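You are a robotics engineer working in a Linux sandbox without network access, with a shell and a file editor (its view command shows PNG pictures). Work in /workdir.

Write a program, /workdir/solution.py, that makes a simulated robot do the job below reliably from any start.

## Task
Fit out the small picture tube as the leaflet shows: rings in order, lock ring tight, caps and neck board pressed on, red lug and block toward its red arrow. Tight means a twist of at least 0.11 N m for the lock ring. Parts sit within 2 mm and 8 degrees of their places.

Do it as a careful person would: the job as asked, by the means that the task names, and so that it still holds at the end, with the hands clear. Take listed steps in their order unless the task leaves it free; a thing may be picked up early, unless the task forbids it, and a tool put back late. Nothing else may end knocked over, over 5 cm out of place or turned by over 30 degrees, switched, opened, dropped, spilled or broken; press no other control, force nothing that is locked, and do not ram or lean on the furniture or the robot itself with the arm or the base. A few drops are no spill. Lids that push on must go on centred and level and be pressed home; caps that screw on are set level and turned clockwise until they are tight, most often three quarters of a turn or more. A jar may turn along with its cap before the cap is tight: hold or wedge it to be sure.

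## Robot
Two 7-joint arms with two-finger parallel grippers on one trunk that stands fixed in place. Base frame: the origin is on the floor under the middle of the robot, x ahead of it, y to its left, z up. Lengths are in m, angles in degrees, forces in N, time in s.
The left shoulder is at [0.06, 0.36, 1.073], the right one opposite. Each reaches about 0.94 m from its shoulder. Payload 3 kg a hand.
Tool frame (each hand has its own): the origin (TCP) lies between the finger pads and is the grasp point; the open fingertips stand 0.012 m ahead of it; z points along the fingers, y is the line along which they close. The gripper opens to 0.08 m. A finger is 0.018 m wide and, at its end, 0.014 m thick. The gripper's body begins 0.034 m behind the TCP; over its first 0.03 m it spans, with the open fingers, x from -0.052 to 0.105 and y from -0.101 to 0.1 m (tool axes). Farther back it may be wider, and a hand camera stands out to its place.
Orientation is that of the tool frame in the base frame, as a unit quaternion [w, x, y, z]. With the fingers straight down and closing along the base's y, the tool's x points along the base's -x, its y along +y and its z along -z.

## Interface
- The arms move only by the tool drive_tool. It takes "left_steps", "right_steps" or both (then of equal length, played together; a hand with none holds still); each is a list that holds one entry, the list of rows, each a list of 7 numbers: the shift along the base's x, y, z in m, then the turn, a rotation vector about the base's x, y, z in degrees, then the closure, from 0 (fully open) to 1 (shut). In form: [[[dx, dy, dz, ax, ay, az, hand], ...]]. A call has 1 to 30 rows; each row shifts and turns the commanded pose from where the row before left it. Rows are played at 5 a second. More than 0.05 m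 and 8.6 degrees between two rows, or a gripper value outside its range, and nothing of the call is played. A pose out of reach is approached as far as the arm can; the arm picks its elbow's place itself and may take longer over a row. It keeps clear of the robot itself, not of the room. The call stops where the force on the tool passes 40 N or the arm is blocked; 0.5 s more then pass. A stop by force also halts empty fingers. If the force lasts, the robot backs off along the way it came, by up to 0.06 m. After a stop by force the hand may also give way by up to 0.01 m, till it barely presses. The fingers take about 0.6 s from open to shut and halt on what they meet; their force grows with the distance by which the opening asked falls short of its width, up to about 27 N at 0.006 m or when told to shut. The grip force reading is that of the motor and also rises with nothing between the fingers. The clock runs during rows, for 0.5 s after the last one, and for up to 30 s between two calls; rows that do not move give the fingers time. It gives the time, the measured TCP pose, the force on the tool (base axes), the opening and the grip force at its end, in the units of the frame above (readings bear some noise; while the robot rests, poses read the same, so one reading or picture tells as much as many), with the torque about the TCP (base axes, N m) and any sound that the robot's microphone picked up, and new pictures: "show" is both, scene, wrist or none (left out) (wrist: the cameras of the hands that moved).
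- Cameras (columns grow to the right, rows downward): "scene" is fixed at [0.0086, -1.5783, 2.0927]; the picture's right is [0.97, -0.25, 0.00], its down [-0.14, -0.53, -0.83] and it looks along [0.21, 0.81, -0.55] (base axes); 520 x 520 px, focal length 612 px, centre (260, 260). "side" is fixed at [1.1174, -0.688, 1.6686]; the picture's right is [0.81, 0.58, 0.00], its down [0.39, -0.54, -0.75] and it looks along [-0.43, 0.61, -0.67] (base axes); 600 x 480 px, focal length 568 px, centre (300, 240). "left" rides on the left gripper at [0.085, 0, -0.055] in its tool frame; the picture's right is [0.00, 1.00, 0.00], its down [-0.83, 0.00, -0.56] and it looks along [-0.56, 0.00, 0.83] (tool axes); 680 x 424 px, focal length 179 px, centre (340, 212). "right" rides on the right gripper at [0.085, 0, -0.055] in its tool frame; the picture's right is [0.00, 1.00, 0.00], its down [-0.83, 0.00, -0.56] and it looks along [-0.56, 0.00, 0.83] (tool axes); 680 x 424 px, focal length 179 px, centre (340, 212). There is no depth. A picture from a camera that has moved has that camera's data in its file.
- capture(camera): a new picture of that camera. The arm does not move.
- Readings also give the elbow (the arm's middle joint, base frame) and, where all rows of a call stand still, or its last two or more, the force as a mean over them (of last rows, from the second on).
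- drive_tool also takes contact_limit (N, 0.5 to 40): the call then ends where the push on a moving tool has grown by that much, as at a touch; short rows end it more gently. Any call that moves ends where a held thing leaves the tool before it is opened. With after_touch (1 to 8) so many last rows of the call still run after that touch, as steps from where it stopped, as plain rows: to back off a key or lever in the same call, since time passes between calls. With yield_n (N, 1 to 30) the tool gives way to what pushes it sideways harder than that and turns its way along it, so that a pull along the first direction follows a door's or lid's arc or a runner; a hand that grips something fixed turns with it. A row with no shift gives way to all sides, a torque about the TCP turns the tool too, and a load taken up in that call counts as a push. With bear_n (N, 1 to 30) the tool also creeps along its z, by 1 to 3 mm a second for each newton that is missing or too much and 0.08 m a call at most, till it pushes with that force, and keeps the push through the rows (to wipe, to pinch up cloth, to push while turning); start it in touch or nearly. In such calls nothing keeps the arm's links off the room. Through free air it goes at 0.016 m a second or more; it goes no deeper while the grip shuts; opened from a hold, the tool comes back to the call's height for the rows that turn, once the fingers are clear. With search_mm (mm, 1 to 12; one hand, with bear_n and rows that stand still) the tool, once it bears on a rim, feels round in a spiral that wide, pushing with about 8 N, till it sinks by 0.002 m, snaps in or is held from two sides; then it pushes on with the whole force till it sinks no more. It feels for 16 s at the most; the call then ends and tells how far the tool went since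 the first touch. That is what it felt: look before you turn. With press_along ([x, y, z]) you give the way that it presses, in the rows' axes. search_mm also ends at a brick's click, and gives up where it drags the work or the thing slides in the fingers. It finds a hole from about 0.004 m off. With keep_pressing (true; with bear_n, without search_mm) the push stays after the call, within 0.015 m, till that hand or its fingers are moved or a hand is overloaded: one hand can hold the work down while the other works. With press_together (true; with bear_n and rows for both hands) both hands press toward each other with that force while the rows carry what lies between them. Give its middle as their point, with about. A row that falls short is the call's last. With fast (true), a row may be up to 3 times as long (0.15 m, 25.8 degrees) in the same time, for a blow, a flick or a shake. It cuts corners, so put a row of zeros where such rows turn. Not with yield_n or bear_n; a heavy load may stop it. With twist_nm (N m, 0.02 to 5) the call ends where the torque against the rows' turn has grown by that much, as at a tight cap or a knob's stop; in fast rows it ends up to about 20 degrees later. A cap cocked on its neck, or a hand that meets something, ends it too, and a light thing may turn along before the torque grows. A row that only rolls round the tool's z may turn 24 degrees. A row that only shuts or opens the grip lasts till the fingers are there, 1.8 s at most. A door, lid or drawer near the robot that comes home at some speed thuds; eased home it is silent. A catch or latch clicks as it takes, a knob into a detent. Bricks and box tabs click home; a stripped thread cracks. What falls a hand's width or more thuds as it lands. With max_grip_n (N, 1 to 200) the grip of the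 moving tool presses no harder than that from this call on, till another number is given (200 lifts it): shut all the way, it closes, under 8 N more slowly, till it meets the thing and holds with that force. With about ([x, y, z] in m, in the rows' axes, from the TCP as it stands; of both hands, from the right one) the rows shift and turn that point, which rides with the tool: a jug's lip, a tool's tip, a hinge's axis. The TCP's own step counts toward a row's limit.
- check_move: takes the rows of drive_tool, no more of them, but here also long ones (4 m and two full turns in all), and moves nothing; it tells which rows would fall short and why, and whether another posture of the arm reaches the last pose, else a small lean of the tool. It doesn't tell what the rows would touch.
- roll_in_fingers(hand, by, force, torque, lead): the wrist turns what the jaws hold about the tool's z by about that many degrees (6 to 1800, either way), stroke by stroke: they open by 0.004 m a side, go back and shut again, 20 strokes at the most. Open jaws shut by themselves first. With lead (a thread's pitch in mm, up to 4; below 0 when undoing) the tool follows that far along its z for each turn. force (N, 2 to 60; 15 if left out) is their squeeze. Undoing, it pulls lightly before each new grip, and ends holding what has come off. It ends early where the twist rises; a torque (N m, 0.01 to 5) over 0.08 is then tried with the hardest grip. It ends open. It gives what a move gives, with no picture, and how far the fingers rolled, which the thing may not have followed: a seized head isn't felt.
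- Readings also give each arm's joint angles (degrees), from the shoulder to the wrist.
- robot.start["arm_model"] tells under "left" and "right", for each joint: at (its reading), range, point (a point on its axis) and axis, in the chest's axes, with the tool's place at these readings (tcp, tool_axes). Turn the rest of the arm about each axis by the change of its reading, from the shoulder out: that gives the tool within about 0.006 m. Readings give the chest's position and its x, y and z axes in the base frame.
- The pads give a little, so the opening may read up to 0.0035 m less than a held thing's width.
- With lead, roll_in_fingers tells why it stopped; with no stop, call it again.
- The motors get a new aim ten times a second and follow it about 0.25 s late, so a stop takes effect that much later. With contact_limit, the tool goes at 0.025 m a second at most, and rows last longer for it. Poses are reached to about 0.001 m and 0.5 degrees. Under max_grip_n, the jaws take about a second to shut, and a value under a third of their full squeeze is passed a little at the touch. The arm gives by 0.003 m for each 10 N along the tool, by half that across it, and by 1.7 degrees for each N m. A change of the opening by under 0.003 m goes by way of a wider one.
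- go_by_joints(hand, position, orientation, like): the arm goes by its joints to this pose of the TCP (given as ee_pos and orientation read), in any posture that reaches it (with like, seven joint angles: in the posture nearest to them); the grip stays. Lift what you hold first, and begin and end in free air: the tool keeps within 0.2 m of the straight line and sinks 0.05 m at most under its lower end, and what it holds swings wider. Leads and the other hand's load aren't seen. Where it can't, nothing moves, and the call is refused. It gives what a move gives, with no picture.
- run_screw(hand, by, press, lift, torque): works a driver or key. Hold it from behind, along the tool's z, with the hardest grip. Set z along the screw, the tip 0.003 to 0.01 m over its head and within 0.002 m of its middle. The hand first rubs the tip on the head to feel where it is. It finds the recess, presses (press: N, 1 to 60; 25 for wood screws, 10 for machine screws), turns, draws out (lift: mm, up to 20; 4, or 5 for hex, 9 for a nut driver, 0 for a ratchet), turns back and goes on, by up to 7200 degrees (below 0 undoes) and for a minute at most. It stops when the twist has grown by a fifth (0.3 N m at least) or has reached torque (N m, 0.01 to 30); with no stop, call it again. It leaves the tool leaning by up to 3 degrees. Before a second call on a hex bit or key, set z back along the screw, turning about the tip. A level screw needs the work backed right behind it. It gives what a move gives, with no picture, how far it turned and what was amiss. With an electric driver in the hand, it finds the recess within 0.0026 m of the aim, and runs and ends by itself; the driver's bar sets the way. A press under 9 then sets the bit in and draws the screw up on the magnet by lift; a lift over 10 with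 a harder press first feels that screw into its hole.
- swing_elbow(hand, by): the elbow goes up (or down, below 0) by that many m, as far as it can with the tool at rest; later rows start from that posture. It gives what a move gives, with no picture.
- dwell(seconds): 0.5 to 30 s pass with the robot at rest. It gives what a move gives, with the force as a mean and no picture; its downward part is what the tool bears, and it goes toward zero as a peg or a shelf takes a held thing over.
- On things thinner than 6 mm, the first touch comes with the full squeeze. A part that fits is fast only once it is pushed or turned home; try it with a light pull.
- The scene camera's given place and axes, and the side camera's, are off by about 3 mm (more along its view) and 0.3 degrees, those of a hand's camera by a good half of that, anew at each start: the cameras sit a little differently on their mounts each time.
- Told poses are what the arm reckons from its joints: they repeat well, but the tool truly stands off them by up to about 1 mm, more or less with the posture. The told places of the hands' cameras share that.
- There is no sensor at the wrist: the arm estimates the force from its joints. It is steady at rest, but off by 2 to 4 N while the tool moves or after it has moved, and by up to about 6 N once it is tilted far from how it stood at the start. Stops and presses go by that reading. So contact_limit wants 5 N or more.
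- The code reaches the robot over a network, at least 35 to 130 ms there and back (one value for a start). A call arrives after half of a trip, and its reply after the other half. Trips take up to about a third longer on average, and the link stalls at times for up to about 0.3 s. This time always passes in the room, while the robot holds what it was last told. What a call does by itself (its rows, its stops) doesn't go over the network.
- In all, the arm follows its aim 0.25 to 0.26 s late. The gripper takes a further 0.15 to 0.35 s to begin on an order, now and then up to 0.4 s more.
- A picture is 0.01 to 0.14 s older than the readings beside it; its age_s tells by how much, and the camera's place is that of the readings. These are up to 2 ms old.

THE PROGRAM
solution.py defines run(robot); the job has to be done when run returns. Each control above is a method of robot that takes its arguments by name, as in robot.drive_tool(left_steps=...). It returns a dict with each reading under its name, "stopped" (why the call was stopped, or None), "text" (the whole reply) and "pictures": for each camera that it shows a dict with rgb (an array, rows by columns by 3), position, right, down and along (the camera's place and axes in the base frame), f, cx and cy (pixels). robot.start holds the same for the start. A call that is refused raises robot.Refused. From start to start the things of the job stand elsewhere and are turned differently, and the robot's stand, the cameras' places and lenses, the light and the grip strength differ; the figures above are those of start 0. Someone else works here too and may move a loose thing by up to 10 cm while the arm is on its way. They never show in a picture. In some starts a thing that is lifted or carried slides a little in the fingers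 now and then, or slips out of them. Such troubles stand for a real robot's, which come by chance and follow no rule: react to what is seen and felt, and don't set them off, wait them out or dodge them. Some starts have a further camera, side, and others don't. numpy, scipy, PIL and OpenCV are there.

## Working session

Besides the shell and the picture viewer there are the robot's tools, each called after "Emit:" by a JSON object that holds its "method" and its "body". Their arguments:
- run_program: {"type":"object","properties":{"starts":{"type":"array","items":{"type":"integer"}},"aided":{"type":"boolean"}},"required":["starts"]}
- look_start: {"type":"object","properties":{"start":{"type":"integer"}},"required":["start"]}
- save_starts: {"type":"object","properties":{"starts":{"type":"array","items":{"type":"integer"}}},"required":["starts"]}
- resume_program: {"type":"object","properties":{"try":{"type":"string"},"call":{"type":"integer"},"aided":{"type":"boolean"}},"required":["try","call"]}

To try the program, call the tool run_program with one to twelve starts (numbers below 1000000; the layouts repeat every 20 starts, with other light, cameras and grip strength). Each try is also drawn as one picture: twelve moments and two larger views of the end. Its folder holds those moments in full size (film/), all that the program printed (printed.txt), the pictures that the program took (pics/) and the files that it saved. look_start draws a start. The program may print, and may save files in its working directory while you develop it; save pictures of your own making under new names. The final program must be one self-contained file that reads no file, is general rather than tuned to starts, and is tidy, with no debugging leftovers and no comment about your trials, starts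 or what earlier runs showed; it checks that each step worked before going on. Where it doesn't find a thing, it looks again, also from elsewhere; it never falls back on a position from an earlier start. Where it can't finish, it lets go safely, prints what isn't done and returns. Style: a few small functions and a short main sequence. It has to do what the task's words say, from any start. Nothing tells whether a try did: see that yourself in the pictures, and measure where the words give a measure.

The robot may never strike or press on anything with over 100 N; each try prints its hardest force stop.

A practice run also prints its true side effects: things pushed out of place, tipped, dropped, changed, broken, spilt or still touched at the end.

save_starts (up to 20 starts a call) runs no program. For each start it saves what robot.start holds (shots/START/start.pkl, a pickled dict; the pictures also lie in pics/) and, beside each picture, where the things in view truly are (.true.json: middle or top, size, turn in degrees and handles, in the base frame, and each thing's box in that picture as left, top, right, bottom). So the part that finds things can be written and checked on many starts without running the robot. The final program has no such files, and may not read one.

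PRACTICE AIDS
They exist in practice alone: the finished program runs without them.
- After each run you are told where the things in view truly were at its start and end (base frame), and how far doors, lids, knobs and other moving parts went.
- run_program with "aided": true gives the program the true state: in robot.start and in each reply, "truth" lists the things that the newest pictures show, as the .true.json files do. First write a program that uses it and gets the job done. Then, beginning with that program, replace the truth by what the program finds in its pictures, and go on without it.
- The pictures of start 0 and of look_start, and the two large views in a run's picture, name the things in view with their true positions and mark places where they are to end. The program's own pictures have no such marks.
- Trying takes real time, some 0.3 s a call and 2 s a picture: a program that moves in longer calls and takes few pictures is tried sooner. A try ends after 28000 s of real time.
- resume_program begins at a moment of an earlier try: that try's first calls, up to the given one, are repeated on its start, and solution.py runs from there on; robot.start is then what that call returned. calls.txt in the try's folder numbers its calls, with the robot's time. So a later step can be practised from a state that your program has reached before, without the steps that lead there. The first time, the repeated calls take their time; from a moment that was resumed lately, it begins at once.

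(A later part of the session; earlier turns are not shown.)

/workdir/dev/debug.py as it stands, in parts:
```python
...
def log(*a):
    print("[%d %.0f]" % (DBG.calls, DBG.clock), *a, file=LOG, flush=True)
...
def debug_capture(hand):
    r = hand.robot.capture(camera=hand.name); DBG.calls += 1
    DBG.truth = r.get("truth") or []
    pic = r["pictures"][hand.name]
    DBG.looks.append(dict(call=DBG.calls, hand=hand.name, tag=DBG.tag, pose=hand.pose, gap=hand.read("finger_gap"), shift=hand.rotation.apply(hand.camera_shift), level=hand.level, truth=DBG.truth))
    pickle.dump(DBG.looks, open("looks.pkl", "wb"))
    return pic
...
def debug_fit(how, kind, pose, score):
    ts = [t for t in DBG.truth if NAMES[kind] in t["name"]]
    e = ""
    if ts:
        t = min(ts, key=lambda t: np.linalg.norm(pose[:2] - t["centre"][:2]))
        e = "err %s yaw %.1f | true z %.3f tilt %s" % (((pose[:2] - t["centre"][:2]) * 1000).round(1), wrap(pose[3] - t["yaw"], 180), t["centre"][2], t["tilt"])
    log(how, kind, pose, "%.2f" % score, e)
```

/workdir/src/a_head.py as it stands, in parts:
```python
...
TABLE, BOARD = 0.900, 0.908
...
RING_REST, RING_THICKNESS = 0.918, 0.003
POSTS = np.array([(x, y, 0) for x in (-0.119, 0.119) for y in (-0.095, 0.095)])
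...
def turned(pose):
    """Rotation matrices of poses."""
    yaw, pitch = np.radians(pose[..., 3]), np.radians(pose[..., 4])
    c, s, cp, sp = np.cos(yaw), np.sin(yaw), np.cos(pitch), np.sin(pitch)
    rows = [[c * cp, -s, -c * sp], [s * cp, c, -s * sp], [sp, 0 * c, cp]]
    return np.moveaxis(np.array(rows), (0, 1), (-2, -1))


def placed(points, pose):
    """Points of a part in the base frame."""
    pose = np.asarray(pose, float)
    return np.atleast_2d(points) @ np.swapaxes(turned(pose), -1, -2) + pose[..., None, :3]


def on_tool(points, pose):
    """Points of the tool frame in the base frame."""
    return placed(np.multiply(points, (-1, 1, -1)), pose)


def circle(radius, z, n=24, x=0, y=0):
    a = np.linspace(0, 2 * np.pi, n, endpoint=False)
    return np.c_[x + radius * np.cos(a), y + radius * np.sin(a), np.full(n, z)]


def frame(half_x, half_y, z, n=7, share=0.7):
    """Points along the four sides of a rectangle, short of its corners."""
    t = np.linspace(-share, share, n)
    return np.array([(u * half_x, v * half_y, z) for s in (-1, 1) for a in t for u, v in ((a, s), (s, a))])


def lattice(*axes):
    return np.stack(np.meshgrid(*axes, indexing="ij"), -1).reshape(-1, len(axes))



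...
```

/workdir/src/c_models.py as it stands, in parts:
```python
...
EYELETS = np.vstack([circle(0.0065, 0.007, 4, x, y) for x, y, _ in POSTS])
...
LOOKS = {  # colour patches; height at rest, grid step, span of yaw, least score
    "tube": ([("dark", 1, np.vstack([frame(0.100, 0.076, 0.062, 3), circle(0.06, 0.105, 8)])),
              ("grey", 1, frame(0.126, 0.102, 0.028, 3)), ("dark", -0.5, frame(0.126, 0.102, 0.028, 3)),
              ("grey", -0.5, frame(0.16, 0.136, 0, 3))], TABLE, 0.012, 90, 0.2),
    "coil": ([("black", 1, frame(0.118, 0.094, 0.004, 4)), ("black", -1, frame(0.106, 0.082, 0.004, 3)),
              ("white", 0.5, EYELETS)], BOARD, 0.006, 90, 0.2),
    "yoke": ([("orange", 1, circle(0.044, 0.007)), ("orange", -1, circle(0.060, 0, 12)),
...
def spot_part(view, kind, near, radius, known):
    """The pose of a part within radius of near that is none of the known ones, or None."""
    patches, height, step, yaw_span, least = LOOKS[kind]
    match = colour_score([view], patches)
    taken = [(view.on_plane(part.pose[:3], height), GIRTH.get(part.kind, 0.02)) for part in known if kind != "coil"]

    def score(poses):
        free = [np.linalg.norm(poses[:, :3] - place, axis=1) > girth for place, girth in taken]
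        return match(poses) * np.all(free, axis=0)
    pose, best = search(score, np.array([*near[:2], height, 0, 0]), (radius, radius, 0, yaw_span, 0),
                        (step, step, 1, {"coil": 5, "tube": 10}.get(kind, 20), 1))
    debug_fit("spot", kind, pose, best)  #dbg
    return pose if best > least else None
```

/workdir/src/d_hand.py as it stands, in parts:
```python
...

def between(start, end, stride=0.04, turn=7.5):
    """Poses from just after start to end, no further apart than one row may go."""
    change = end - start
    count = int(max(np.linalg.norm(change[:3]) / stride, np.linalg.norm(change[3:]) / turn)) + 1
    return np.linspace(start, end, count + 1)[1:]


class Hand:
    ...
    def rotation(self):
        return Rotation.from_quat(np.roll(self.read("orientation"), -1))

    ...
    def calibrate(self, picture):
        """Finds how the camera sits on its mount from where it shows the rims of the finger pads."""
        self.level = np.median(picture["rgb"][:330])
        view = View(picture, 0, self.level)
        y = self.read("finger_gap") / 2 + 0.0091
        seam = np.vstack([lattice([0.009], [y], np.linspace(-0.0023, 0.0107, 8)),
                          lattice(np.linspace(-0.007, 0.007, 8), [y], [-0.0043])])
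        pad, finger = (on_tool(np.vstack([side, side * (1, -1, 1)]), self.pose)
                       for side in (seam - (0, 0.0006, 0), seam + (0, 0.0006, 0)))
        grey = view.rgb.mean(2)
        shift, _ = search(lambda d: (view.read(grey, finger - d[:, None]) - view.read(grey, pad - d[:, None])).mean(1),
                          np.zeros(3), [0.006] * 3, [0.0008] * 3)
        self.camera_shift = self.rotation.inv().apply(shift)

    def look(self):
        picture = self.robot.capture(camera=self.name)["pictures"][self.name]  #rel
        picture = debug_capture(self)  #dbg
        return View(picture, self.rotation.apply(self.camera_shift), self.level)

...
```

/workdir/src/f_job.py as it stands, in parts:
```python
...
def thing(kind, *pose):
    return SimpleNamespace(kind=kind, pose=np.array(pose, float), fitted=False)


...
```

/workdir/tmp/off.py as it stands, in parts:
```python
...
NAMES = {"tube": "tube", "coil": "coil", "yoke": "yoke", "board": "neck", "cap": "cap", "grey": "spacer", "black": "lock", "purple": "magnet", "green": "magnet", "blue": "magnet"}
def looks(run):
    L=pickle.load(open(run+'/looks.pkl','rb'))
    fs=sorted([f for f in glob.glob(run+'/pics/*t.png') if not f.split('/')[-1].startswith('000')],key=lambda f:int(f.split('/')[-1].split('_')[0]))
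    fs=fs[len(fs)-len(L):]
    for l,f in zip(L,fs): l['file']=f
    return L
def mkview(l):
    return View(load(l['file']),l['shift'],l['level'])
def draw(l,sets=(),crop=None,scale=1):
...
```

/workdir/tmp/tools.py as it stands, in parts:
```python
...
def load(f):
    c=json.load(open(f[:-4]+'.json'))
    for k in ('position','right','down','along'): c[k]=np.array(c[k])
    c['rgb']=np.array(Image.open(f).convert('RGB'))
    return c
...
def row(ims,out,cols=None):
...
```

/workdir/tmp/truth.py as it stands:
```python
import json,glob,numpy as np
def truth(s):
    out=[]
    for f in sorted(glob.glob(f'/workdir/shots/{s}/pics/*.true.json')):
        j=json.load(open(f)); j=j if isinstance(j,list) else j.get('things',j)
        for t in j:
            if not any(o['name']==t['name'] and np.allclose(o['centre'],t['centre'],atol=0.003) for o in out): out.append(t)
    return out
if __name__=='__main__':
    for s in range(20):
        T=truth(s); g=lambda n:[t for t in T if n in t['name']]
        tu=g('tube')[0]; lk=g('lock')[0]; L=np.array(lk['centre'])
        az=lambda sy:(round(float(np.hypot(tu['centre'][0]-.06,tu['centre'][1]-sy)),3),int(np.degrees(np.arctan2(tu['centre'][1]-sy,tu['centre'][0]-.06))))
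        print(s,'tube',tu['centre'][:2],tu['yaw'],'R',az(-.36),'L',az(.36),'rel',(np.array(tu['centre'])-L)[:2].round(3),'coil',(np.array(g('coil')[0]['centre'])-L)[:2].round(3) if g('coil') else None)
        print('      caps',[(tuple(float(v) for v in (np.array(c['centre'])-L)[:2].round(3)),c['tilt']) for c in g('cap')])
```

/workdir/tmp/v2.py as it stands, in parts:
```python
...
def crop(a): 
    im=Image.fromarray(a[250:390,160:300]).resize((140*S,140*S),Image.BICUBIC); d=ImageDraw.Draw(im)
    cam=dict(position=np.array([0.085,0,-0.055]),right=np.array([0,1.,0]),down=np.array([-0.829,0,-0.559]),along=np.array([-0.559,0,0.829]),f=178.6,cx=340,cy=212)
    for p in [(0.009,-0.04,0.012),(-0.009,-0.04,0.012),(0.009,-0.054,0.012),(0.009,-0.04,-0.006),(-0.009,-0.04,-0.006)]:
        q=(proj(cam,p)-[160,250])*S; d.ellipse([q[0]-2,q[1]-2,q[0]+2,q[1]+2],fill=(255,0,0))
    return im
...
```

View /workdir/tmp/a.png

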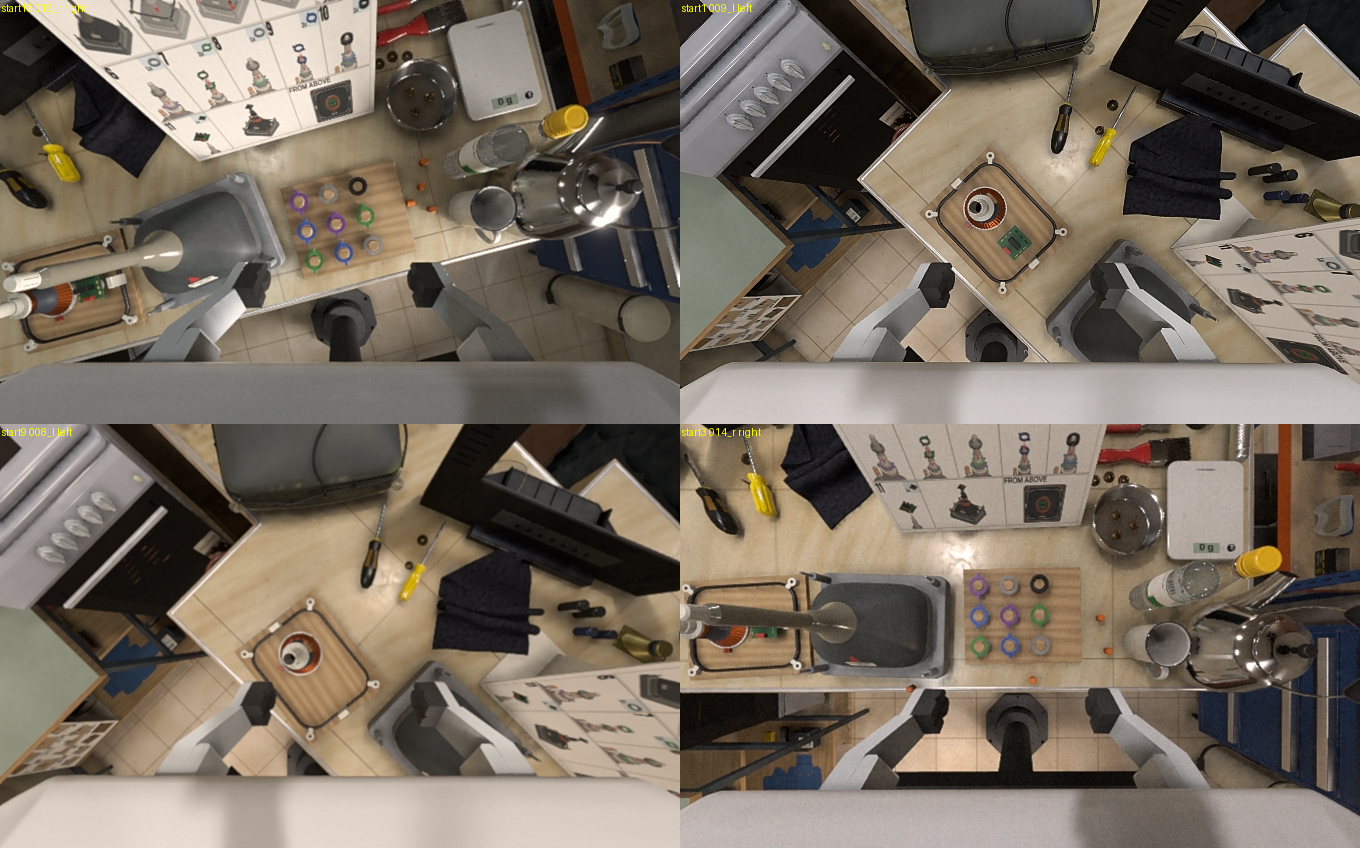

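```bash
cd /workdir; cat > src/b_see.py <<'E'


# ---------------------------------------------------------------- seeing

HUES = {  # log(red / green), log(blue / green); then their spreads
    "purple": ((0.35, 0.45), (0.17, 0.22)), "blue": ((-0.28, 0.42), (0.22, 0.22)),
    "green": ((-0.42, -0.40), (0.24, 0.22)), "orange": ((0.62, -0.78), (0.20, 0.28)),
    "red": ((0.85, -0.12), (0.28, 0.18)), "neutral": ((0.02, -0.02), (0.11, 0.13)),
}


def ramp(value, low, high):
    return np.clip((value - low) / (high - low), 0, 1)


def colour_maps(rgb):
    """How well each pixel matches each colour. Shades of grey are told by their surroundings."""
    def tone(image):
        red, green, blue = np.log(image + 7.0).transpose(2, 0, 1)
        return np.dstack([red - green, blue - green]), (red + green + blue) / 3
    (hue, light), (hue_around, light_around) = tone(rgb), tone(cv2.medianBlur(np.uint8(rgb), 51))
    maps = {name: np.exp(-0.5 * (((hue - mean) / spread) ** 2).sum(2)) for name, (mean, spread) in HUES.items()}
    pale = np.exp(-0.5 * (((hue - hue_around - (-0.13, 0.24)) / (0.11, 0.12)) ** 2).sum(2))
    maps["grey"] = pale * ramp(light - light_around, -0.8, -0.4)
    maps["white"] = ramp(light - light_around, 0.1, 0.45)
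    maps["black"] = ramp(light - light_around, -0.3, -0.9)
    maps["dark"] = maps["neutral"] * ramp(light - np.median(light[40:300, 150:530]), 0.1, -0.4)
    return {name: np.float32(image) for name, image in maps.items()}


class View:
    """A picture of a hand camera that can be read at points in space, except behind the hand's own parts."""

    def __init__(self, picture, shift, own_parts=()):
        self.place = np.array(picture["position"]) + shift
        self.axes = np.array([picture[k] for k in ("right", "down", "along")])
        self.f, self.centre = picture["f"], np.array([picture["cx"], picture["cy"]]) - 0.5
        self.rgb = cv2.GaussianBlur(np.float32(picture["rgb"]), (0, 0), 0.7)
        self.maps = colour_maps(self.rgb)
        for corners in own_parts:
            outline = cv2.convexHull(np.int32(self.pixels(corners)))
            cv2.fillConvexPoly(self.rgb, outline, [np.nan] * 3)
            for image in self.maps.values():
                cv2.fillConvexPoly(image, outline, 0)

    def pixels(self, points):
        local = np.float32((points - self.place) @ self.axes.T)
        return np.float32(self.centre + self.f * local[..., :2] / np.maximum(local[..., 2:], 1e-3))

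    def read(self, image, points):
        return cv2.remap(image, self.pixels(points), None, cv2.INTER_LINEAR)

    def on_plane(self, point, height):
        """Where the line of sight through the point is at that height."""
        return self.place + (point - self.place) * (height - self.place[2]) / (point[2] - self.place[2])


def colour_score(views, patches):
    """How well the (colour, weight, points) patches of a part match at poses."""
    total = len(views) * sum(weight for _, weight, _ in patches if weight > 0)
    return lambda poses: sum(weight * view.read(view.maps[colour], placed(points, poses)).mean(1)
                             for view in views for colour, weight, points in patches) / total


def contrast(view, inner, outer):
    a, b = view.read(view.rgb, inner), view.read(view.rgb, outer)
    return np.nan_to_num(np.tanh(2 * np.linalg.norm(a - b, axis=2) / (a + b + 50).mean(2))).mean(1)


def edge_score(views, edges):
    """How much contrast there is across the (inner, outer) point pairs of a part at poses."""
    inner, outer = (np.vstack(side) for side in zip(*edges))
    return lambda poses: np.mean([contrast(view, placed(inner, poses), placed(outer, poses)) for view in views], 0)


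def search(score, pose, span, step):
    """The best pose within span of the given one, and its score."""
    span, step = np.array(span, float), np.array(step, float)
    for _ in range(6):
        grid = pose + lattice(*[d * np.arange(-round(s / d), round(s / d) + 1) for s, d in zip(span, step)])
        scores = np.concatenate([score(part) for part in np.array_split(grid, len(grid) // 4000 + 1)])
        pose, span, step = grid[scores.argmax()], step * (span > 0), step / 2
    return pose, scores.max()


def rim(radius, z, width=0.0007, **where):
    return circle(radius - width, z, **where), circle(radius + width, z, **where)


def border(half_x, half_y, z, width=0.0015, **how):
    return frame(half_x - width, half_y - width, z, **how), frame(half_x + width, half_y + width, z, **how)
E
python3 - <<'E'
s=open('/workdir/src/d_hand.py').read()
s=s.replace('''        self.level = np.median(picture["rgb"][:330])
        view = View(picture, 0, self.level)''','''        view = View(picture, 0)''')
s=s.replace('''        return View(picture, self.rotation.apply(self.camera_shift), self.level)''','''        own_parts = [on_tool(corners, self.pose) for corners in in_view(self.read("finger_gap"))]
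        return View(picture, self.rotation.apply(self.camera_shift), own_parts)''')
s=s.replace('''def between(''','''def in_view(gap):
    """Corners of the two fingers and of the palm, which hide a part of the hand's pictures."""
    y = gap / 2
    finger = np.vstack([lattice((-0.010, 0.010), (y - 0.0005, y + 0.017), (-0.006, 0.013)),
                        lattice((-0.012, 0.014), (y + 0.004, y + 0.031), [-0.035])])
    return [finger, finger * (1, -1, 1), lattice((-0.023, 0.023), (-0.11, 0.11), (-0.0335, -0.06))]


def between(''')
open('/workdir/src/d_hand.py','w').write(s)
s=open('/workdir/dev/debug.py').read().replace("level=hand.level, ","")
open('/workdir/dev/debug.py','w').write(s)
s=open('/workdir/tmp/off.py').read().replace("return View(load(l['file']),l['shift'],l['level'])","return View(load(l['file']),l['shift'],[on_tool(c,l['pose']) for c in in_view(l['gap'])])")
open('/workdir/tmp/off.py','w').write(s)
s=open('/workdir/src/c_models.py').read()
s=s.replace('''              ("grey", 1, frame(0.126, 0.102, 0.028, 3)), ("dark", -0.5, frame(0.126, 0.102, 0.028, 3)),
              ("grey", -0.5, frame(0.16, 0.136, 0, 3))]''','''              ("neutral", 1, frame(0.126, 0.102, 0.028, 3)), ("dark", -0.5, frame(0.126, 0.102, 0.028, 3)),
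              ("neutral", -1, frame(0.155, 0.131, 0, 3))]''')
s=s.replace('''("black", -1, frame(0.106, 0.082, 0.004, 3)),
              ("white", 0.5, EYELETS)], BOARD, 0.006''','''("black", -1, frame(0.106, 0.082, 0.004, 3)),
              ("black", -1, frame(0.130, 0.106, 0.004, 3)), ("white", 1, EYELETS)], BOARD, 0.005''').replace('{"coil": 5, "tube": 10}','{"coil": 4, "tube": 10}')
open('/workdir/src/c_models.py','w').write(s)
E
cat > tmp/t2.py <<'E'
exec(open('/workdir/tmp/off.py').read())
from truth import truth
for k in LOOKS: LOOKS[k]=(*LOOKS[k][:4],-1)
_s=search
def search(*a):
    global last
    r=_s(*a); last=r[1]; return r
ims=[]
for s in (0,1,3,7,9,11,15,16):
    L=looks(f'runs/016_start{s}'); T=truth(s); out=[]; known=[]
    for tag,kinds,c in (('tube0',['tube'],(0,0)),('left',['yoke','coil','board'],(0,0.33)),('right',['purple']*2+['green']*2+['blue']*2+['grey']*2+['black']+['cap']*4,(-0.02,-0.3))):
        l=[l for l in L if l['tag']==tag][0]; v=mkview(l); near=np.array([t for t in T if 'tube' in t['name']][0]['centre'][:2])+c
        for k in kinds:
            p=spot_part(v,k,near,0.3,known); known.append(thing(k,*p)); ts=[t for t in T if NAMES[k] in t['name']]
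            out.append('%s %.2f%s'%(k[:3],last,'' if not ts or min(np.linalg.norm(p[:2]-t['centre'][:2]) for t in ts)<0.008 else '!!%.0f'%(1000*min(np.linalg.norm(p[:2]-t['centre'][:2]) for t in ts))))
        for k in dict.fromkeys(kinds):
            if k!='coil': p=spot_part(v,k,near,0.3,known); out.append('(%s %.2f)'%(k[:3],last))
    print(s,' '.join(out),flush=True)
    if s in (16,3): ims+= [Image.fromarray(np.uint8(np.nan_to_num(v.rgb))),Image.fromarray(np.uint8(255*np.dstack([v.maps[k] for k in ('black','grey','white')])))]
row(ims,'tmp/a.png',2)
E
time python3 tmp/t2.py
```

```text
0 tub 0.50 (tub 0.34) yok 0.41 coi 0.72 boa 0.62 (yok 0.27) (boa 0.28) pur 0.93 pur 0.83 gre 0.82 gre 0.77 blu 0.79 blu 0.81 gre 0.82 gre 0.72 bla 0.92 cap 0.91 cap 0.85 cap 0.87 cap 0.74 (pur 0.21) (gre 0.18) (blu 0.18) (gre 0.16) (bla 0.37) (cap 0.12)
1 tub 0.65 (tub 0.34) yok 0.45 coi 0.69 boa 0.53 (yok 0.27) (boa 0.26) pur 0.84 pur 0.74 gre 0.75 gre 0.71 blu 0.67 blu 0.70 gre 0.80 gre 0.70 bla 0.83 cap 0.92 cap 0.88 cap 0.80 cap 0.69 (pur 0.19) (gre 0.17) (blu 0.17) (gre 0.15) (bla 0.32) (cap 0.14)
3 tub 0.62 (tub 0.28) yok 0.37 coi 0.60 boa 0.54 (yok 0.29) (boa 0.26) pur 0.82 pur 0.70 gre 0.69 gre 0.65 blu 0.55 blu 0.55 gre 0.81 gre 0.74 bla 0.87 cap 0.89 cap 0.83 cap 0.81 cap 0.20!!191 (pur 0.20) (gre 0.14) (blu 0.14) (gre 0.28) (bla 0.37) (cap 0.20)
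7 tub 0.32!!230 (tub 0.34) yok 0.33 coi 0.56 boa 0.38 (yok 0.28) (boa 0.18) pur 0.80 pur 0.69 gre 0.76 gre 0.41 blu 0.76 blu 0.76 gre 0.80 gre 0.73 bla 0.77 cap 0.75 cap 0.60 cap 0.61 cap 0.57 (pur 0.19) (gre 0.19) (blu 0.17) (gre 0.19) (bla 0.27) (cap 0.10)
9 tub 0.69 (tub 0.28) yok 0.28!!391 coi 0.51 boa 0.18 (yok 0.28) (boa 0.18) pur 0.86 pur 0.72 gre 0.86 gre 0.82 blu 0.87 blu 0.88 gre 0.84 gre 0.75 bla 0.90 cap 0.84 cap 0.75 cap 0.76 cap 0.09!!307 (pur 0.19) (gre 0.19) (blu 0.19) (gre 0.25) (bla 0.32) (cap 0.09)
11 tub 0.45 (tub 0.32) yok 0.44 coi 0.70 boa 0.61 (yok 0.26) (boa 0.34) pur 0.74 pur 0.60 gre 0.71 gre 0.70 blu 0.68 blu 0.65 gre 0.72 gre 0.68 bla 0.82 cap 0.88 cap 0.74 cap 0.62 cap 0.48 (pur 0.18) (gre 0.17) (blu 0.16) (gre 0.22) (bla 0.33) (cap 0.07)
15 tub 0.62 (tub 0.34) yok 0.40!!8 coi 0.63 boa 0.62 (yok 0.28) (boa 0.27) pur 0.79 pur 0.58 gre 0.76 gre 0.68 blu 0.71 blu 0.67 gre 0.75 gre 0.68 bla 0.83 cap 0.83 cap 0.73 cap 0.76 cap 0.40 (pur 0.19) (gre 0.16) (blu 0.17) (gre 0.18) (bla 0.34) (cap 0.12)
16 tub 0.35!!272 (tub 0.26) yok 0.44 coi 0.69 boa 0.62 (yok 0.28) (boa 0.28) pur 0.87 pur 0.87 gre 0.70 gre 0.66 blu 0.68 blu 0.63 gre 0.75 gre 0.69 bla 0.81 cap 0.97 cap 0.92 cap 0.88 cap 0.69 (pur 0.20) (gre 0.18) (blu 0.17) (gre 0.18) (bla 0.28) (cap 0.14)
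real	0m44.134s
user	0m44.323s
sys	0m0.480s
```

View /workdir/tmp/a.png

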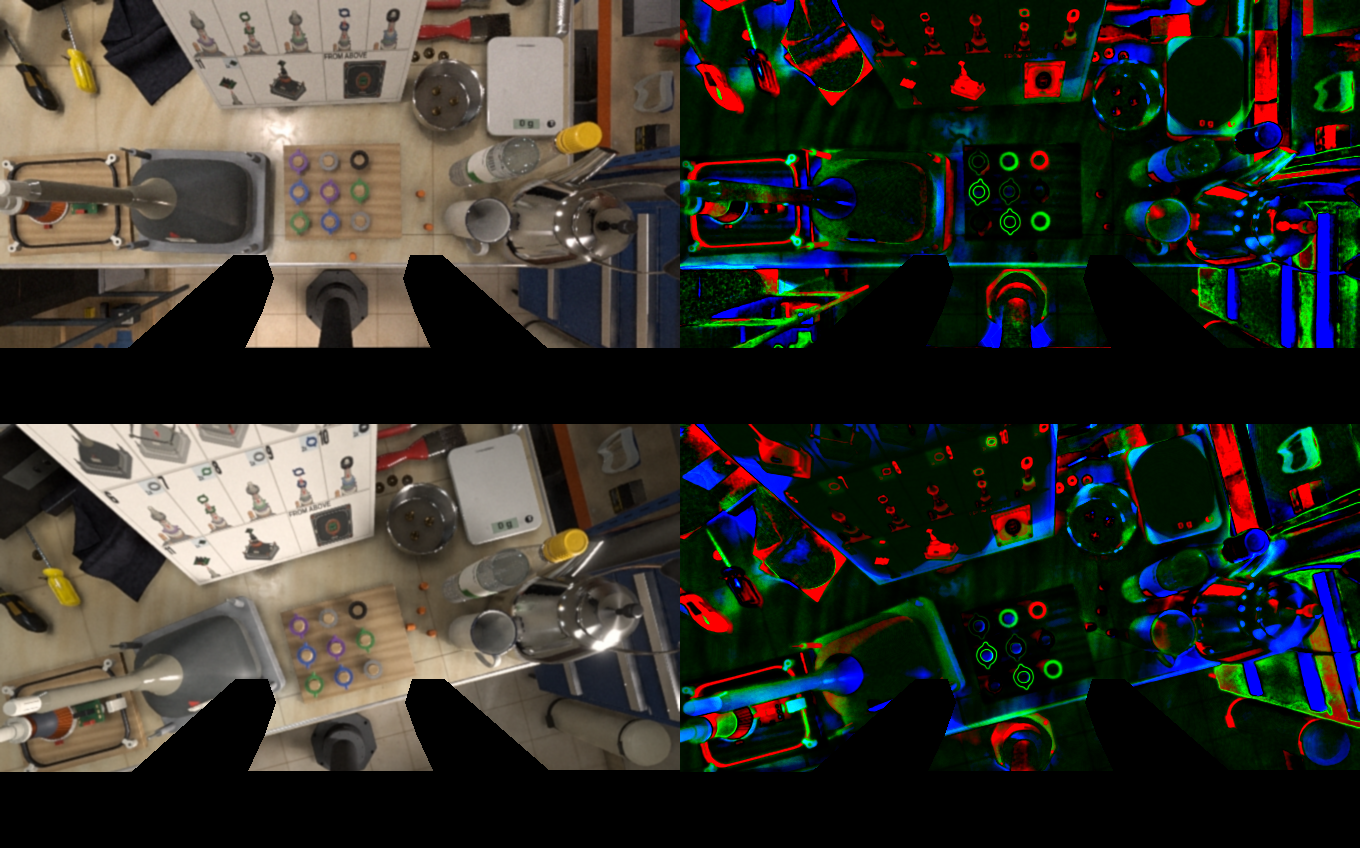

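```bash
cd /workdir; python3 - <<'E'
exec(open('/workdir/tmp/off.py').read())
ims=[]
for s,t in ((7,'tube0'),(16,'tube0'),(11,'tube'),(9,'left')):
    l=[l for l in looks(f'runs/016_start{s}') if l['tag']==t][0]; v=mkview(l)
    ims+=[draw(l,crop=(120,20,560,370)),Image.fromarray(np.uint8(255*np.dstack([v.maps[k] for k in (('dark','neutral','white') if s!=9 else ('orange','red','white'))]))).crop((120,20,560,370))]
row(ims,'tmp/a.png',4)
E
```

```text
(no output)
```

View /workdir/tmp/a.png

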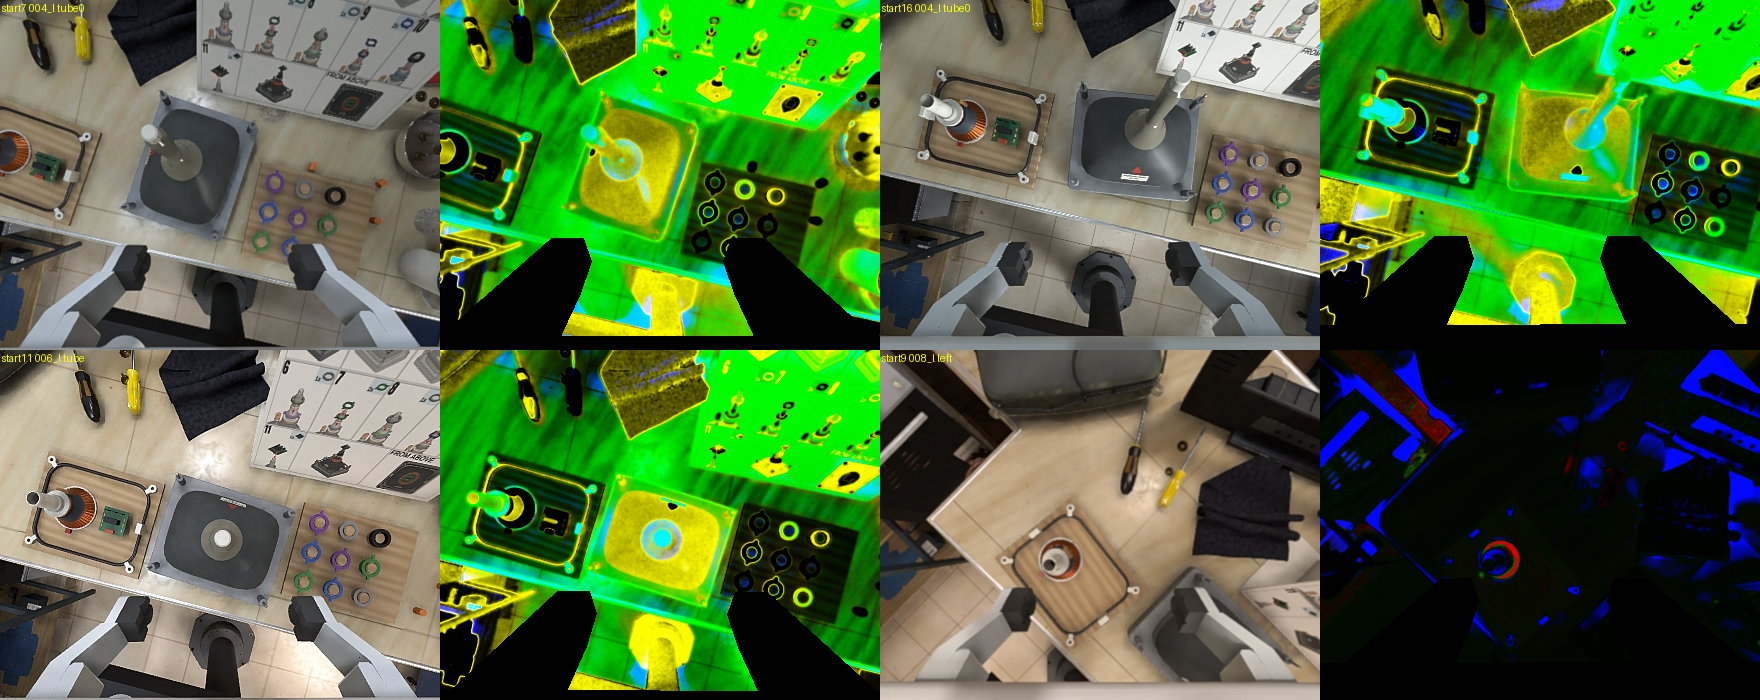

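```bash
cd /workdir; python3 - <<'E'
s=open('src/b_see.py').read()
s=s.replace(''', "neutral": ((0.02, -0.02), (0.11, 0.13)),''',',')
s=s.replace('''    maps["dark"] = maps["neutral"] * ramp(light - np.median(light[40:300, 150:530]), 0.1, -0.4)
''','''    coolness = hue[..., 1] - hue[..., 0]
    maps["dark"] = ramp(light - np.median(light[:260, 150:530]), 0, -0.5)
    maps["cool"] = ramp(coolness - np.percentile(coolness[:260, 150:530], 30), 0.05, 0.3)
''')
a=s.index('def colour_score'); b=s.index('def contrast')
s=s[:a]+'''def colour_score(views, cues):
    """How well a part matches at poses; a cue is a colour, points that have it and points that lack it."""
    def share(colour, points, poses):
        return np.mean([view.read(view.maps[colour], placed(points, poses)).mean(1) for view in views], 0)
    return lambda poses: np.exp(np.mean([np.log(np.maximum(share(colour, has, poses) - share(colour, lacks, poses), 0.02))
                                         for colour, has, lacks in cues], 0))


'''+s[b:]
open('src/b_see.py','w').write(s)
s=open('src/d_hand.py').read()
s=s.replace('''lattice((-0.010, 0.010), (y - 0.0005, y + 0.017), (-0.006, 0.013)),
                        lattice((-0.012, 0.014), (y + 0.004, y + 0.031), [-0.035])])''','''lattice((-0.009, 0.009), (y, y + 0.016), (-0.005, 0.012)),
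                        lattice((-0.008, 0.012), (y + 0.006, y + 0.031), [-0.035])])''').replace("lattice((-0.023, 0.023), (-0.11, 0.11), (-0.0335, -0.06))","lattice((-0.02, 0.02), (-0.11, 0.11), (-0.0346, -0.06))")
open('src/d_hand.py','w').write(s)
E
cat > src/c_models.py <<'E'


def spot(x, y, z, radius=0.002):
    return circle(radius, z, 4, x, y)


RINGS = ("purple", "green", "blue", "grey", "black")
BAND = np.vstack([circle(0.0165, 0.003, 12), circle(0.0190, 0.003, 12)])
WIRE = frame(0.118, 0.094, 0.004, 4)
EYELETS = np.vstack([circle(0.0065, 0.007, 4, x, y) for x, y, _ in POSTS])
AROUND_TUBE = frame(0.155, 0.131, 0, 2)
ARROW = [("red", spot(0, -0.066, 0.086, 0.003), spot(0, -0.066, 0.086, 0.02))]
LUG = [("red", spot(0, -0.055, 0.010), spot(0, -0.055, 0.010, 0.02))]
LOOKS = {  # cues, height at rest, grid step, span of yaw, step of yaw, least score
    "tube": ([("dark", frame(0.098, 0.074, 0.062, 2), AROUND_TUBE), ("cool", frame(0.126, 0.102, 0.028, 3), AROUND_TUBE),
              ("white", circle(0.004, 0.262, 4), circle(0.025, 0.262, 6))], TABLE, 0.008, 90, 12, 0.35),
    "coil": ([("black", WIRE, frame(0.106, 0.082, 0.004, 2)), ("black", WIRE, frame(0.130, 0.106, 0.004, 2)),
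              ("white", EYELETS, frame(0.106, 0.082, 0.004, 2))], BOARD, 0.005, 90, 4, 0.35),
    "yoke": ([("orange", circle(0.043, 0.008), circle(0.062, 0, 12)),
              ("white", circle(0.013, 0.093, 8), circle(0.062, 0, 12))], BOARD, 0.005, 0, 1, 0.25),
    "board": ([("green", frame(0.024, 0.024, 0.016, 3, 1), frame(0.036, 0.036, 0.016, 3)),
               ("green", frame(0.024, 0.024, 0.016, 3, 1), lattice((-0.01, 0, 0.01), [0], [0.029])),
               ("red", spot(0, -0.021, 0.022), spot(0, 0.021, 0.016))], BOARD, 0.005, 180, 15, 0.25),
    "cap": ([("orange", circle(0.0035, 0.008, 8), circle(0.019, 0.008, 12))], TABLE, 0.004, 0, 1, 0.3),
    **{colour: ([(colour, BAND, circle(0.007, 0.003, 8)), (colour, BAND, circle(0.027, 0.003, 12))],
                RING_REST, 0.003, 0, 1, 0.45) for colour in RINGS},
}
GIRTH = {"tube": 0.11, "coil": 0, "yoke": 0.055, "board": 0.035, "cap": 0.016}


def spot_part(view, kind, near, radius, known):
    """The pose of a part within radius of near that is none of the known ones, or None."""
    cues, height, step, yaw_span, yaw_step, least = LOOKS[kind]
    match = colour_score([view], cues)
    taken = [(view.on_plane(part.pose[:3], height), GIRTH.get(part.kind, 0.02)) for part in known if kind != "coil"]

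    def score(poses):
        free = [np.linalg.norm(poses[:, :3] - place, axis=1) > girth for place, girth in taken]
        return match(poses) * np.all(free, axis=0)
    pose, best = search(score, np.array([*near[:2], height, 0, 0]),
                        (radius, radius, 0, yaw_span, 0), (step, step, 1, yaw_step, 1))
    debug_fit("spot", kind, pose, best)  #dbg
    return pose if best > least else None
E
sed -i 's/LOOKS\[k\]\[:4\]/LOOKS[k][:5]/' tmp/t2.py; time python3 tmp/t2.py
```

```text
0 tub 0.68 (tub 0.40) yok 0.51 coi 0.74 boa 0.66 (yok 0.16) (boa 0.29) pur 0.91 pur 0.82 gre 0.83 gre 0.76 blu 0.81 blu 0.78 gre 0.82 gre 0.72 bla 0.93 cap 0.91 cap 0.85 cap 0.87 cap 0.74 (pur 0.22) (gre 0.20) (blu 0.18) (gre 0.19) (bla 0.36) (cap 0.12)
1 tub 0.82 (tub 0.47) yok 0.58 coi 0.71 boa 0.56 (yok 0.14) (boa 0.24) pur 0.85 pur 0.74 gre 0.76 gre 0.72 blu 0.67 blu 0.70 gre 0.80 gre 0.70 bla 0.83 cap 0.92 cap 0.88 cap 0.80 cap 0.69 (pur 0.22) (gre 0.19) (blu 0.17) (gre 0.20) (bla 0.32) (cap 0.14)
3 tub 0.94 (tub 0.44) yok 0.43 coi 0.61 boa 0.49 (yok 0.16) (boa 0.23) pur 0.80 pur 0.71 gre 0.70 gre 0.66 blu 0.57 blu 0.57 gre 0.82 gre 0.75 bla 0.88 cap 0.89 cap 0.83 cap 0.81 cap 0.20!!191 (pur 0.21) (gre 0.15) (blu 0.15) (gre 0.30) (bla 0.38) (cap 0.20)
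7 tub 0.85 (tub 0.36) yok 0.39 coi 0.58 boa 0.36 (yok 0.14) (boa 0.15) pur 0.81 pur 0.69 gre 0.76 gre 0.78 blu 0.77 blu 0.76 gre 0.81 gre 0.73 bla 0.77 cap 0.75 cap 0.60 cap 0.61 cap 0.57 (pur 0.20) (gre 0.21) (blu 0.19) (gre 0.23) (bla 0.27) (cap 0.10)
9 tub 0.86 (tub 0.38) yok 0.34 coi 0.51 boa 0.05 (yok 0.14) (boa 0.05) pur 0.87 pur 0.72 gre 0.87 gre 0.82 blu 0.87 blu 0.87 gre 0.85 gre 0.76 bla 0.90 cap 0.84 cap 0.75 cap 0.76 cap 0.09!!307 (pur 0.21) (gre 0.22) (blu 0.21) (gre 0.29) (bla 0.38) (cap 0.09)
11 tub 0.91 (tub 0.40) yok 0.56 coi 0.72 boa 0.61 (yok 0.14) (boa 0.27) pur 0.73 pur 0.60 gre 0.72 gre 0.72 blu 0.68 blu 0.65 gre 0.72 gre 0.68 bla 0.83 cap 0.88 cap 0.74 cap 0.62 cap 0.48 (pur 0.19) (gre 0.19) (blu 0.17) (gre 0.24) (bla 0.33) (cap 0.07)
15 tub 0.86 (tub 0.43) yok 0.48 coi 0.65 boa 0.60 (yok 0.19) (boa 0.27) pur 0.79 pur 0.58 gre 0.78 gre 0.69 blu 0.71 blu 0.67 gre 0.76 gre 0.68 bla 0.83 cap 0.83 cap 0.73 cap 0.76 cap 0.40 (pur 0.20) (gre 0.19) (blu 0.18) (gre 0.21) (bla 0.33) (cap 0.12)
16 tub 0.62!!20 (tub 0.47) yok 0.54 coi 0.72 boa 0.65 (yok 0.14) (boa 0.30) pur 0.87 pur 0.85 gre 0.72 gre 0.66 blu 0.68 blu 0.63 gre 0.75 gre 0.71 bla 0.80 cap 0.97 cap 0.92 cap 0.88 cap 0.69 (pur 0.22) (gre 0.19) (blu 0.19) (gre 0.22) (bla 0.31) (cap 0.14)
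real	1m5.013s
user	1m4.877s
sys	0m0.300s
```

```bash
cd /workdir; sed -i 's/TABLE, 0.008, 90, 12, 0.35)/TABLE, 0.008, 90, 12, 0.55)/; s/BOARD, 0.005, 180, 15, 0.25)/BOARD, 0.005, 180, 15, 0.32)/' src/c_models.py
cat >> src/c_models.py <<'E'


EDGES = {
    "tube": [rim(0.00775, 0.262), border(0.137, 0.113, 0.026)],
    "coil": [rim(radius, 0.0075, n=12, x=x, y=y) for x, y, _ in POSTS for radius in (0.004, 0.009)],
    "yoke": [rim(0.014, 0.094), rim(0.0275, 0.057)],
    "board": [border(0.028, 0.028, 0.016, 0.0008), border(0.015, 0.006, 0.029, 0.0008, n=3)],
    "black": [rim(0.0205, 0.011), rim(0.0145, 0.011)],
}
RING_EDGES = [rim(0.021, 0.003), rim(0.0145, 0.003)]


def cap_score(views):
    """How well a cap's outline matches at poses of its middle; it lies if their pitch is 90."""
    def score(poses):
        middle, axis, total = poses[:, None, :3], turned(poses)[:, None, :, 2], 0
        for view in views:
            ray = poses[0, :3] - view.place
            outward = Rotation.align_vectors([ray], [(0, 0, 1)])[0].apply(circle(1, 0, 20))
            along = (axis * outward).sum(2, keepdims=True)
            across = outward - along * axis
            edge = middle + 0.0078 * (np.tanh(6 * along) * axis + across / np.linalg.norm(across, axis=2, keepdims=True))
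            for reach in (0.0008, 0.002):
                inner, outer = (view.read(view.maps["orange"], edge + side * reach * outward) for side in (-1, 1))
                total = total + (np.sqrt(inner) - np.sqrt(outer)).mean(1)
        return total / len(views) / 2
    return score
E
cat > tmp/t3.py <<'E'
exec(open('/workdir/tmp/off.py').read())
from truth import truth
kinds=sys.argv[1].split(','); ims=[]
for s in (0,1,3,7,9,11,15,16):
    L=looks(f'runs/016_start{s}'); T=truth(s)
    for k in kinds:
        ls=[l for l in L if l['tag']==k]
        prs=[ls] if k=='tube' else [ls[i:i+2] for i in range(0,len(ls),2)]
        for pr in prs:
            V=[mkview(l) for l in pr]
            ts=[t for t in pr[-1]['truth']+T if NAMES[k] in t['name']]
            if k=='board' and not ts:
                co=[t for t in T if 'coil' in t['name']][0]; a=np.radians(co['yaw']); ts=[dict(centre=np.r_[np.array(co['centre'][:2])+0.06*np.array([np.cos(a),np.sin(a)]),0],yaw=co['yaw'],tilt=0)]
            t=min(ts,key=lambda t:np.linalg.norm(pr[-1]['pose'][:2]-t['centre'][:2]))
            if np.linalg.norm(pr[-1]['pose'][:2]-t['centre'][:2])>0.15: continue
            p0=np.array([*t['centre'][:2],LOOKS[k][1],t['yaw'],0])
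            if k=='cap':
                p0[2]=0.908; sc=cap_score(V)
                p,a=search(sc,p0,(0.008,0.008,0.01,0,0),(0.002,0.002,0.002,1,1))
                q,b=search(sc,p*(1,1,1,0,0)+(0,0,0,0,90),(0.002,0.002,0.002,90,0),(0.001,0.001,0.001,15,1))
                r=p if a>b else q
                print(s,pr[0]['hand'][0],'p%d'%pr[0]['pose'][4],'tilt',t['tilt'],'up %.2f lie %.2f'%(a,b),((r[:3]-t['centre'])*1000).round(1),'yaw %.0f'%q[3],t['yaw'])
                if t['tilt']>10: ims+=[draw(l,crop=(t['centre'],25),scale=5) for l in pr]
                continue
            sc=edge_score(V,EDGES.get(k,RING_EDGES)); ys=(k in('tube','coil','board'))
            p,a=search(sc,p0,(0.004,0.004,0.006*(k!='tube'),2*ys,0),(0.001,0.001,0.002,0.5,1))
            q,b=search(edge_score(V[-1:],EDGES.get(k,RING_EDGES)),p0,(0.004,0.004,0,2*ys,0),(0.001,0.001,0.002,0.5,1))
            print(s,k,pr[0]['hand'][0],'%.2f'%a,((p-p0)[:3]*1000).round(1),'%.1f'%(p-p0)[3],'| %.2f'%b,((q-p0)[:2]*1000).round(1),'%.1f'%(q-p0)[3])
            if s in (0,3,9,11): ims.append(draw(pr[-1],[placed(np.vstack([(a+b)/2 for a,b in EDGES.get(k,RING_EDGES)]),q)],crop=(np.r_[q[:2],q[2]+(0.07 if k=='yoke' else 0.015)],{'tube':90,'coil':210}.get(k,60)),scale={'tube':2.3,'coil':1}.get(k,3.5)))
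if ims: row(ims,'tmp/a.png',4)
E
python3 tmp/t3.py cap
```

```text
0 r p-30 tilt 0 up 0.70 lie 0.34 [-0.6 -1.3 -0.3] yaw -49 90.0
0 r p14 tilt 0 up 0.71 lie 0.65 [ 2.1  0.2 -1.9] yaw 10 35.0
0 r p-41 tilt 0 up 0.70 lie 0.35 [-0.2 -0.4  1.3] yaw 28 24.0
0 r p0 tilt 0 up 0.66 lie 0.61 [ 1.9  0.6 -2.1] yaw 12 73.0
1 r p-41 tilt 0 up 0.67 lie 0.32 [ 1.2 -2.1  1.7] yaw -58 120.0
1 r p15 tilt 0 up 0.74 lie 0.63 [ 2.9 -1.8 -3.1] yaw -74 98.0
1 r p-42 tilt 0 up 0.67 lie 0.33 [ 1.9 -0.4 -0.2] yaw -26 -30.0
1 r p0 tilt 87 up 0.60 lie 0.62 [ 0.2 -0.5  0.8] yaw 11 99.0
3 r p-42 tilt 0 up 0.67 lie 0.32 [0.1 1.1 1.5] yaw -86 -84.0
3 l p15 tilt 0 up 0.70 lie 0.66 [ 0.6 -1.5 -1.3] yaw -82 66.0
3 r p-42 tilt 0 up 0.67 lie 0.32 [-0.3  2.1  1.2] yaw -52 20.0
3 l p15 tilt 0 up 0.64 lie 0.55 [ 0.8  0.4 -0.4] yaw 30 166.0
7 r p-30 tilt 0 up 0.55 lie 0.40 [ 0.9  1.1 -1.1] yaw 28 -54.0
7 r p15 tilt 87 up 0.55 lie 0.67 [-0.7  0.2 -1.7] yaw -43 45.0
7 r p-42 tilt 0 up 0.65 lie 0.31 [0.3 1.2 0.9] yaw -62 -153.0
7 l p14 tilt 90 up 0.37 lie 0.65 [ 3.9 -2.6 -4.1] yaw -6 -93.0
9 r p-42 tilt 0 up 0.69 lie 0.34 [1.2 0.8 2.2] yaw 61 -72.0
9 r p15 tilt 0 up 0.73 lie 0.61 [-1.1  0.9 -1.2] yaw -75 -151.0
9 r p-42 tilt 0 up 0.71 lie 0.33 [ 0.4  2.1 -0.3] yaw -40 154.0
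9 l p14 tilt 0 up 0.63 lie 0.65 [ 0.2 -3.  -1.4] yaw -55 -152.0
11 r p-42 tilt 0 up 0.61 lie 0.31 [-1.2 -0.9 -0.1] yaw -31 -168.0
11 r p15 tilt 0 up 0.70 lie 0.61 [ 1.3 -1.9 -1.4] yaw -57 -22.0
11 r p-42 tilt 0 up 0.63 lie 0.32 [-1.6 -1.1 -0.1] yaw -45 -89.0
11 r p0 tilt 0 up 0.53 lie 0.47 [ 2.1 -0.2 -3.6] yaw 10 -166.0
15 r p-42 tilt 0 up 0.67 lie 0.33 [1.2 0.  3.8] yaw 44 -48.0
15 r p15 tilt 0 up 0.69 lie 0.69 [ 3.  -1.9 -3. ] yaw -57 -24.0
15 r p-41 tilt 0 up 0.62 lie 0.41 [0.7 0.2 3.1] yaw -92 83.0
15 r p14 tilt 0 up 0.65 lie 0.59 [ 0.8 -2.2  3.1] yaw 80 101.0
16 r p-42 tilt 0 up 0.62 lie 0.36 [-0.3  0.2  2.8] yaw -10 -29.0
16 r p-42 tilt 0 up 0.60 lie 0.36 [-0.1  1.1  1.4] yaw 1 163.0
16 r p-42 tilt 0 up 0.66 lie 0.34 [0.2 0.9 1.6] yaw 55 -60.0
16 r p-42 tilt 87 up 0.42 lie 0.58 [-0.3  1.4 -2. ] yaw 80 -15.0
```

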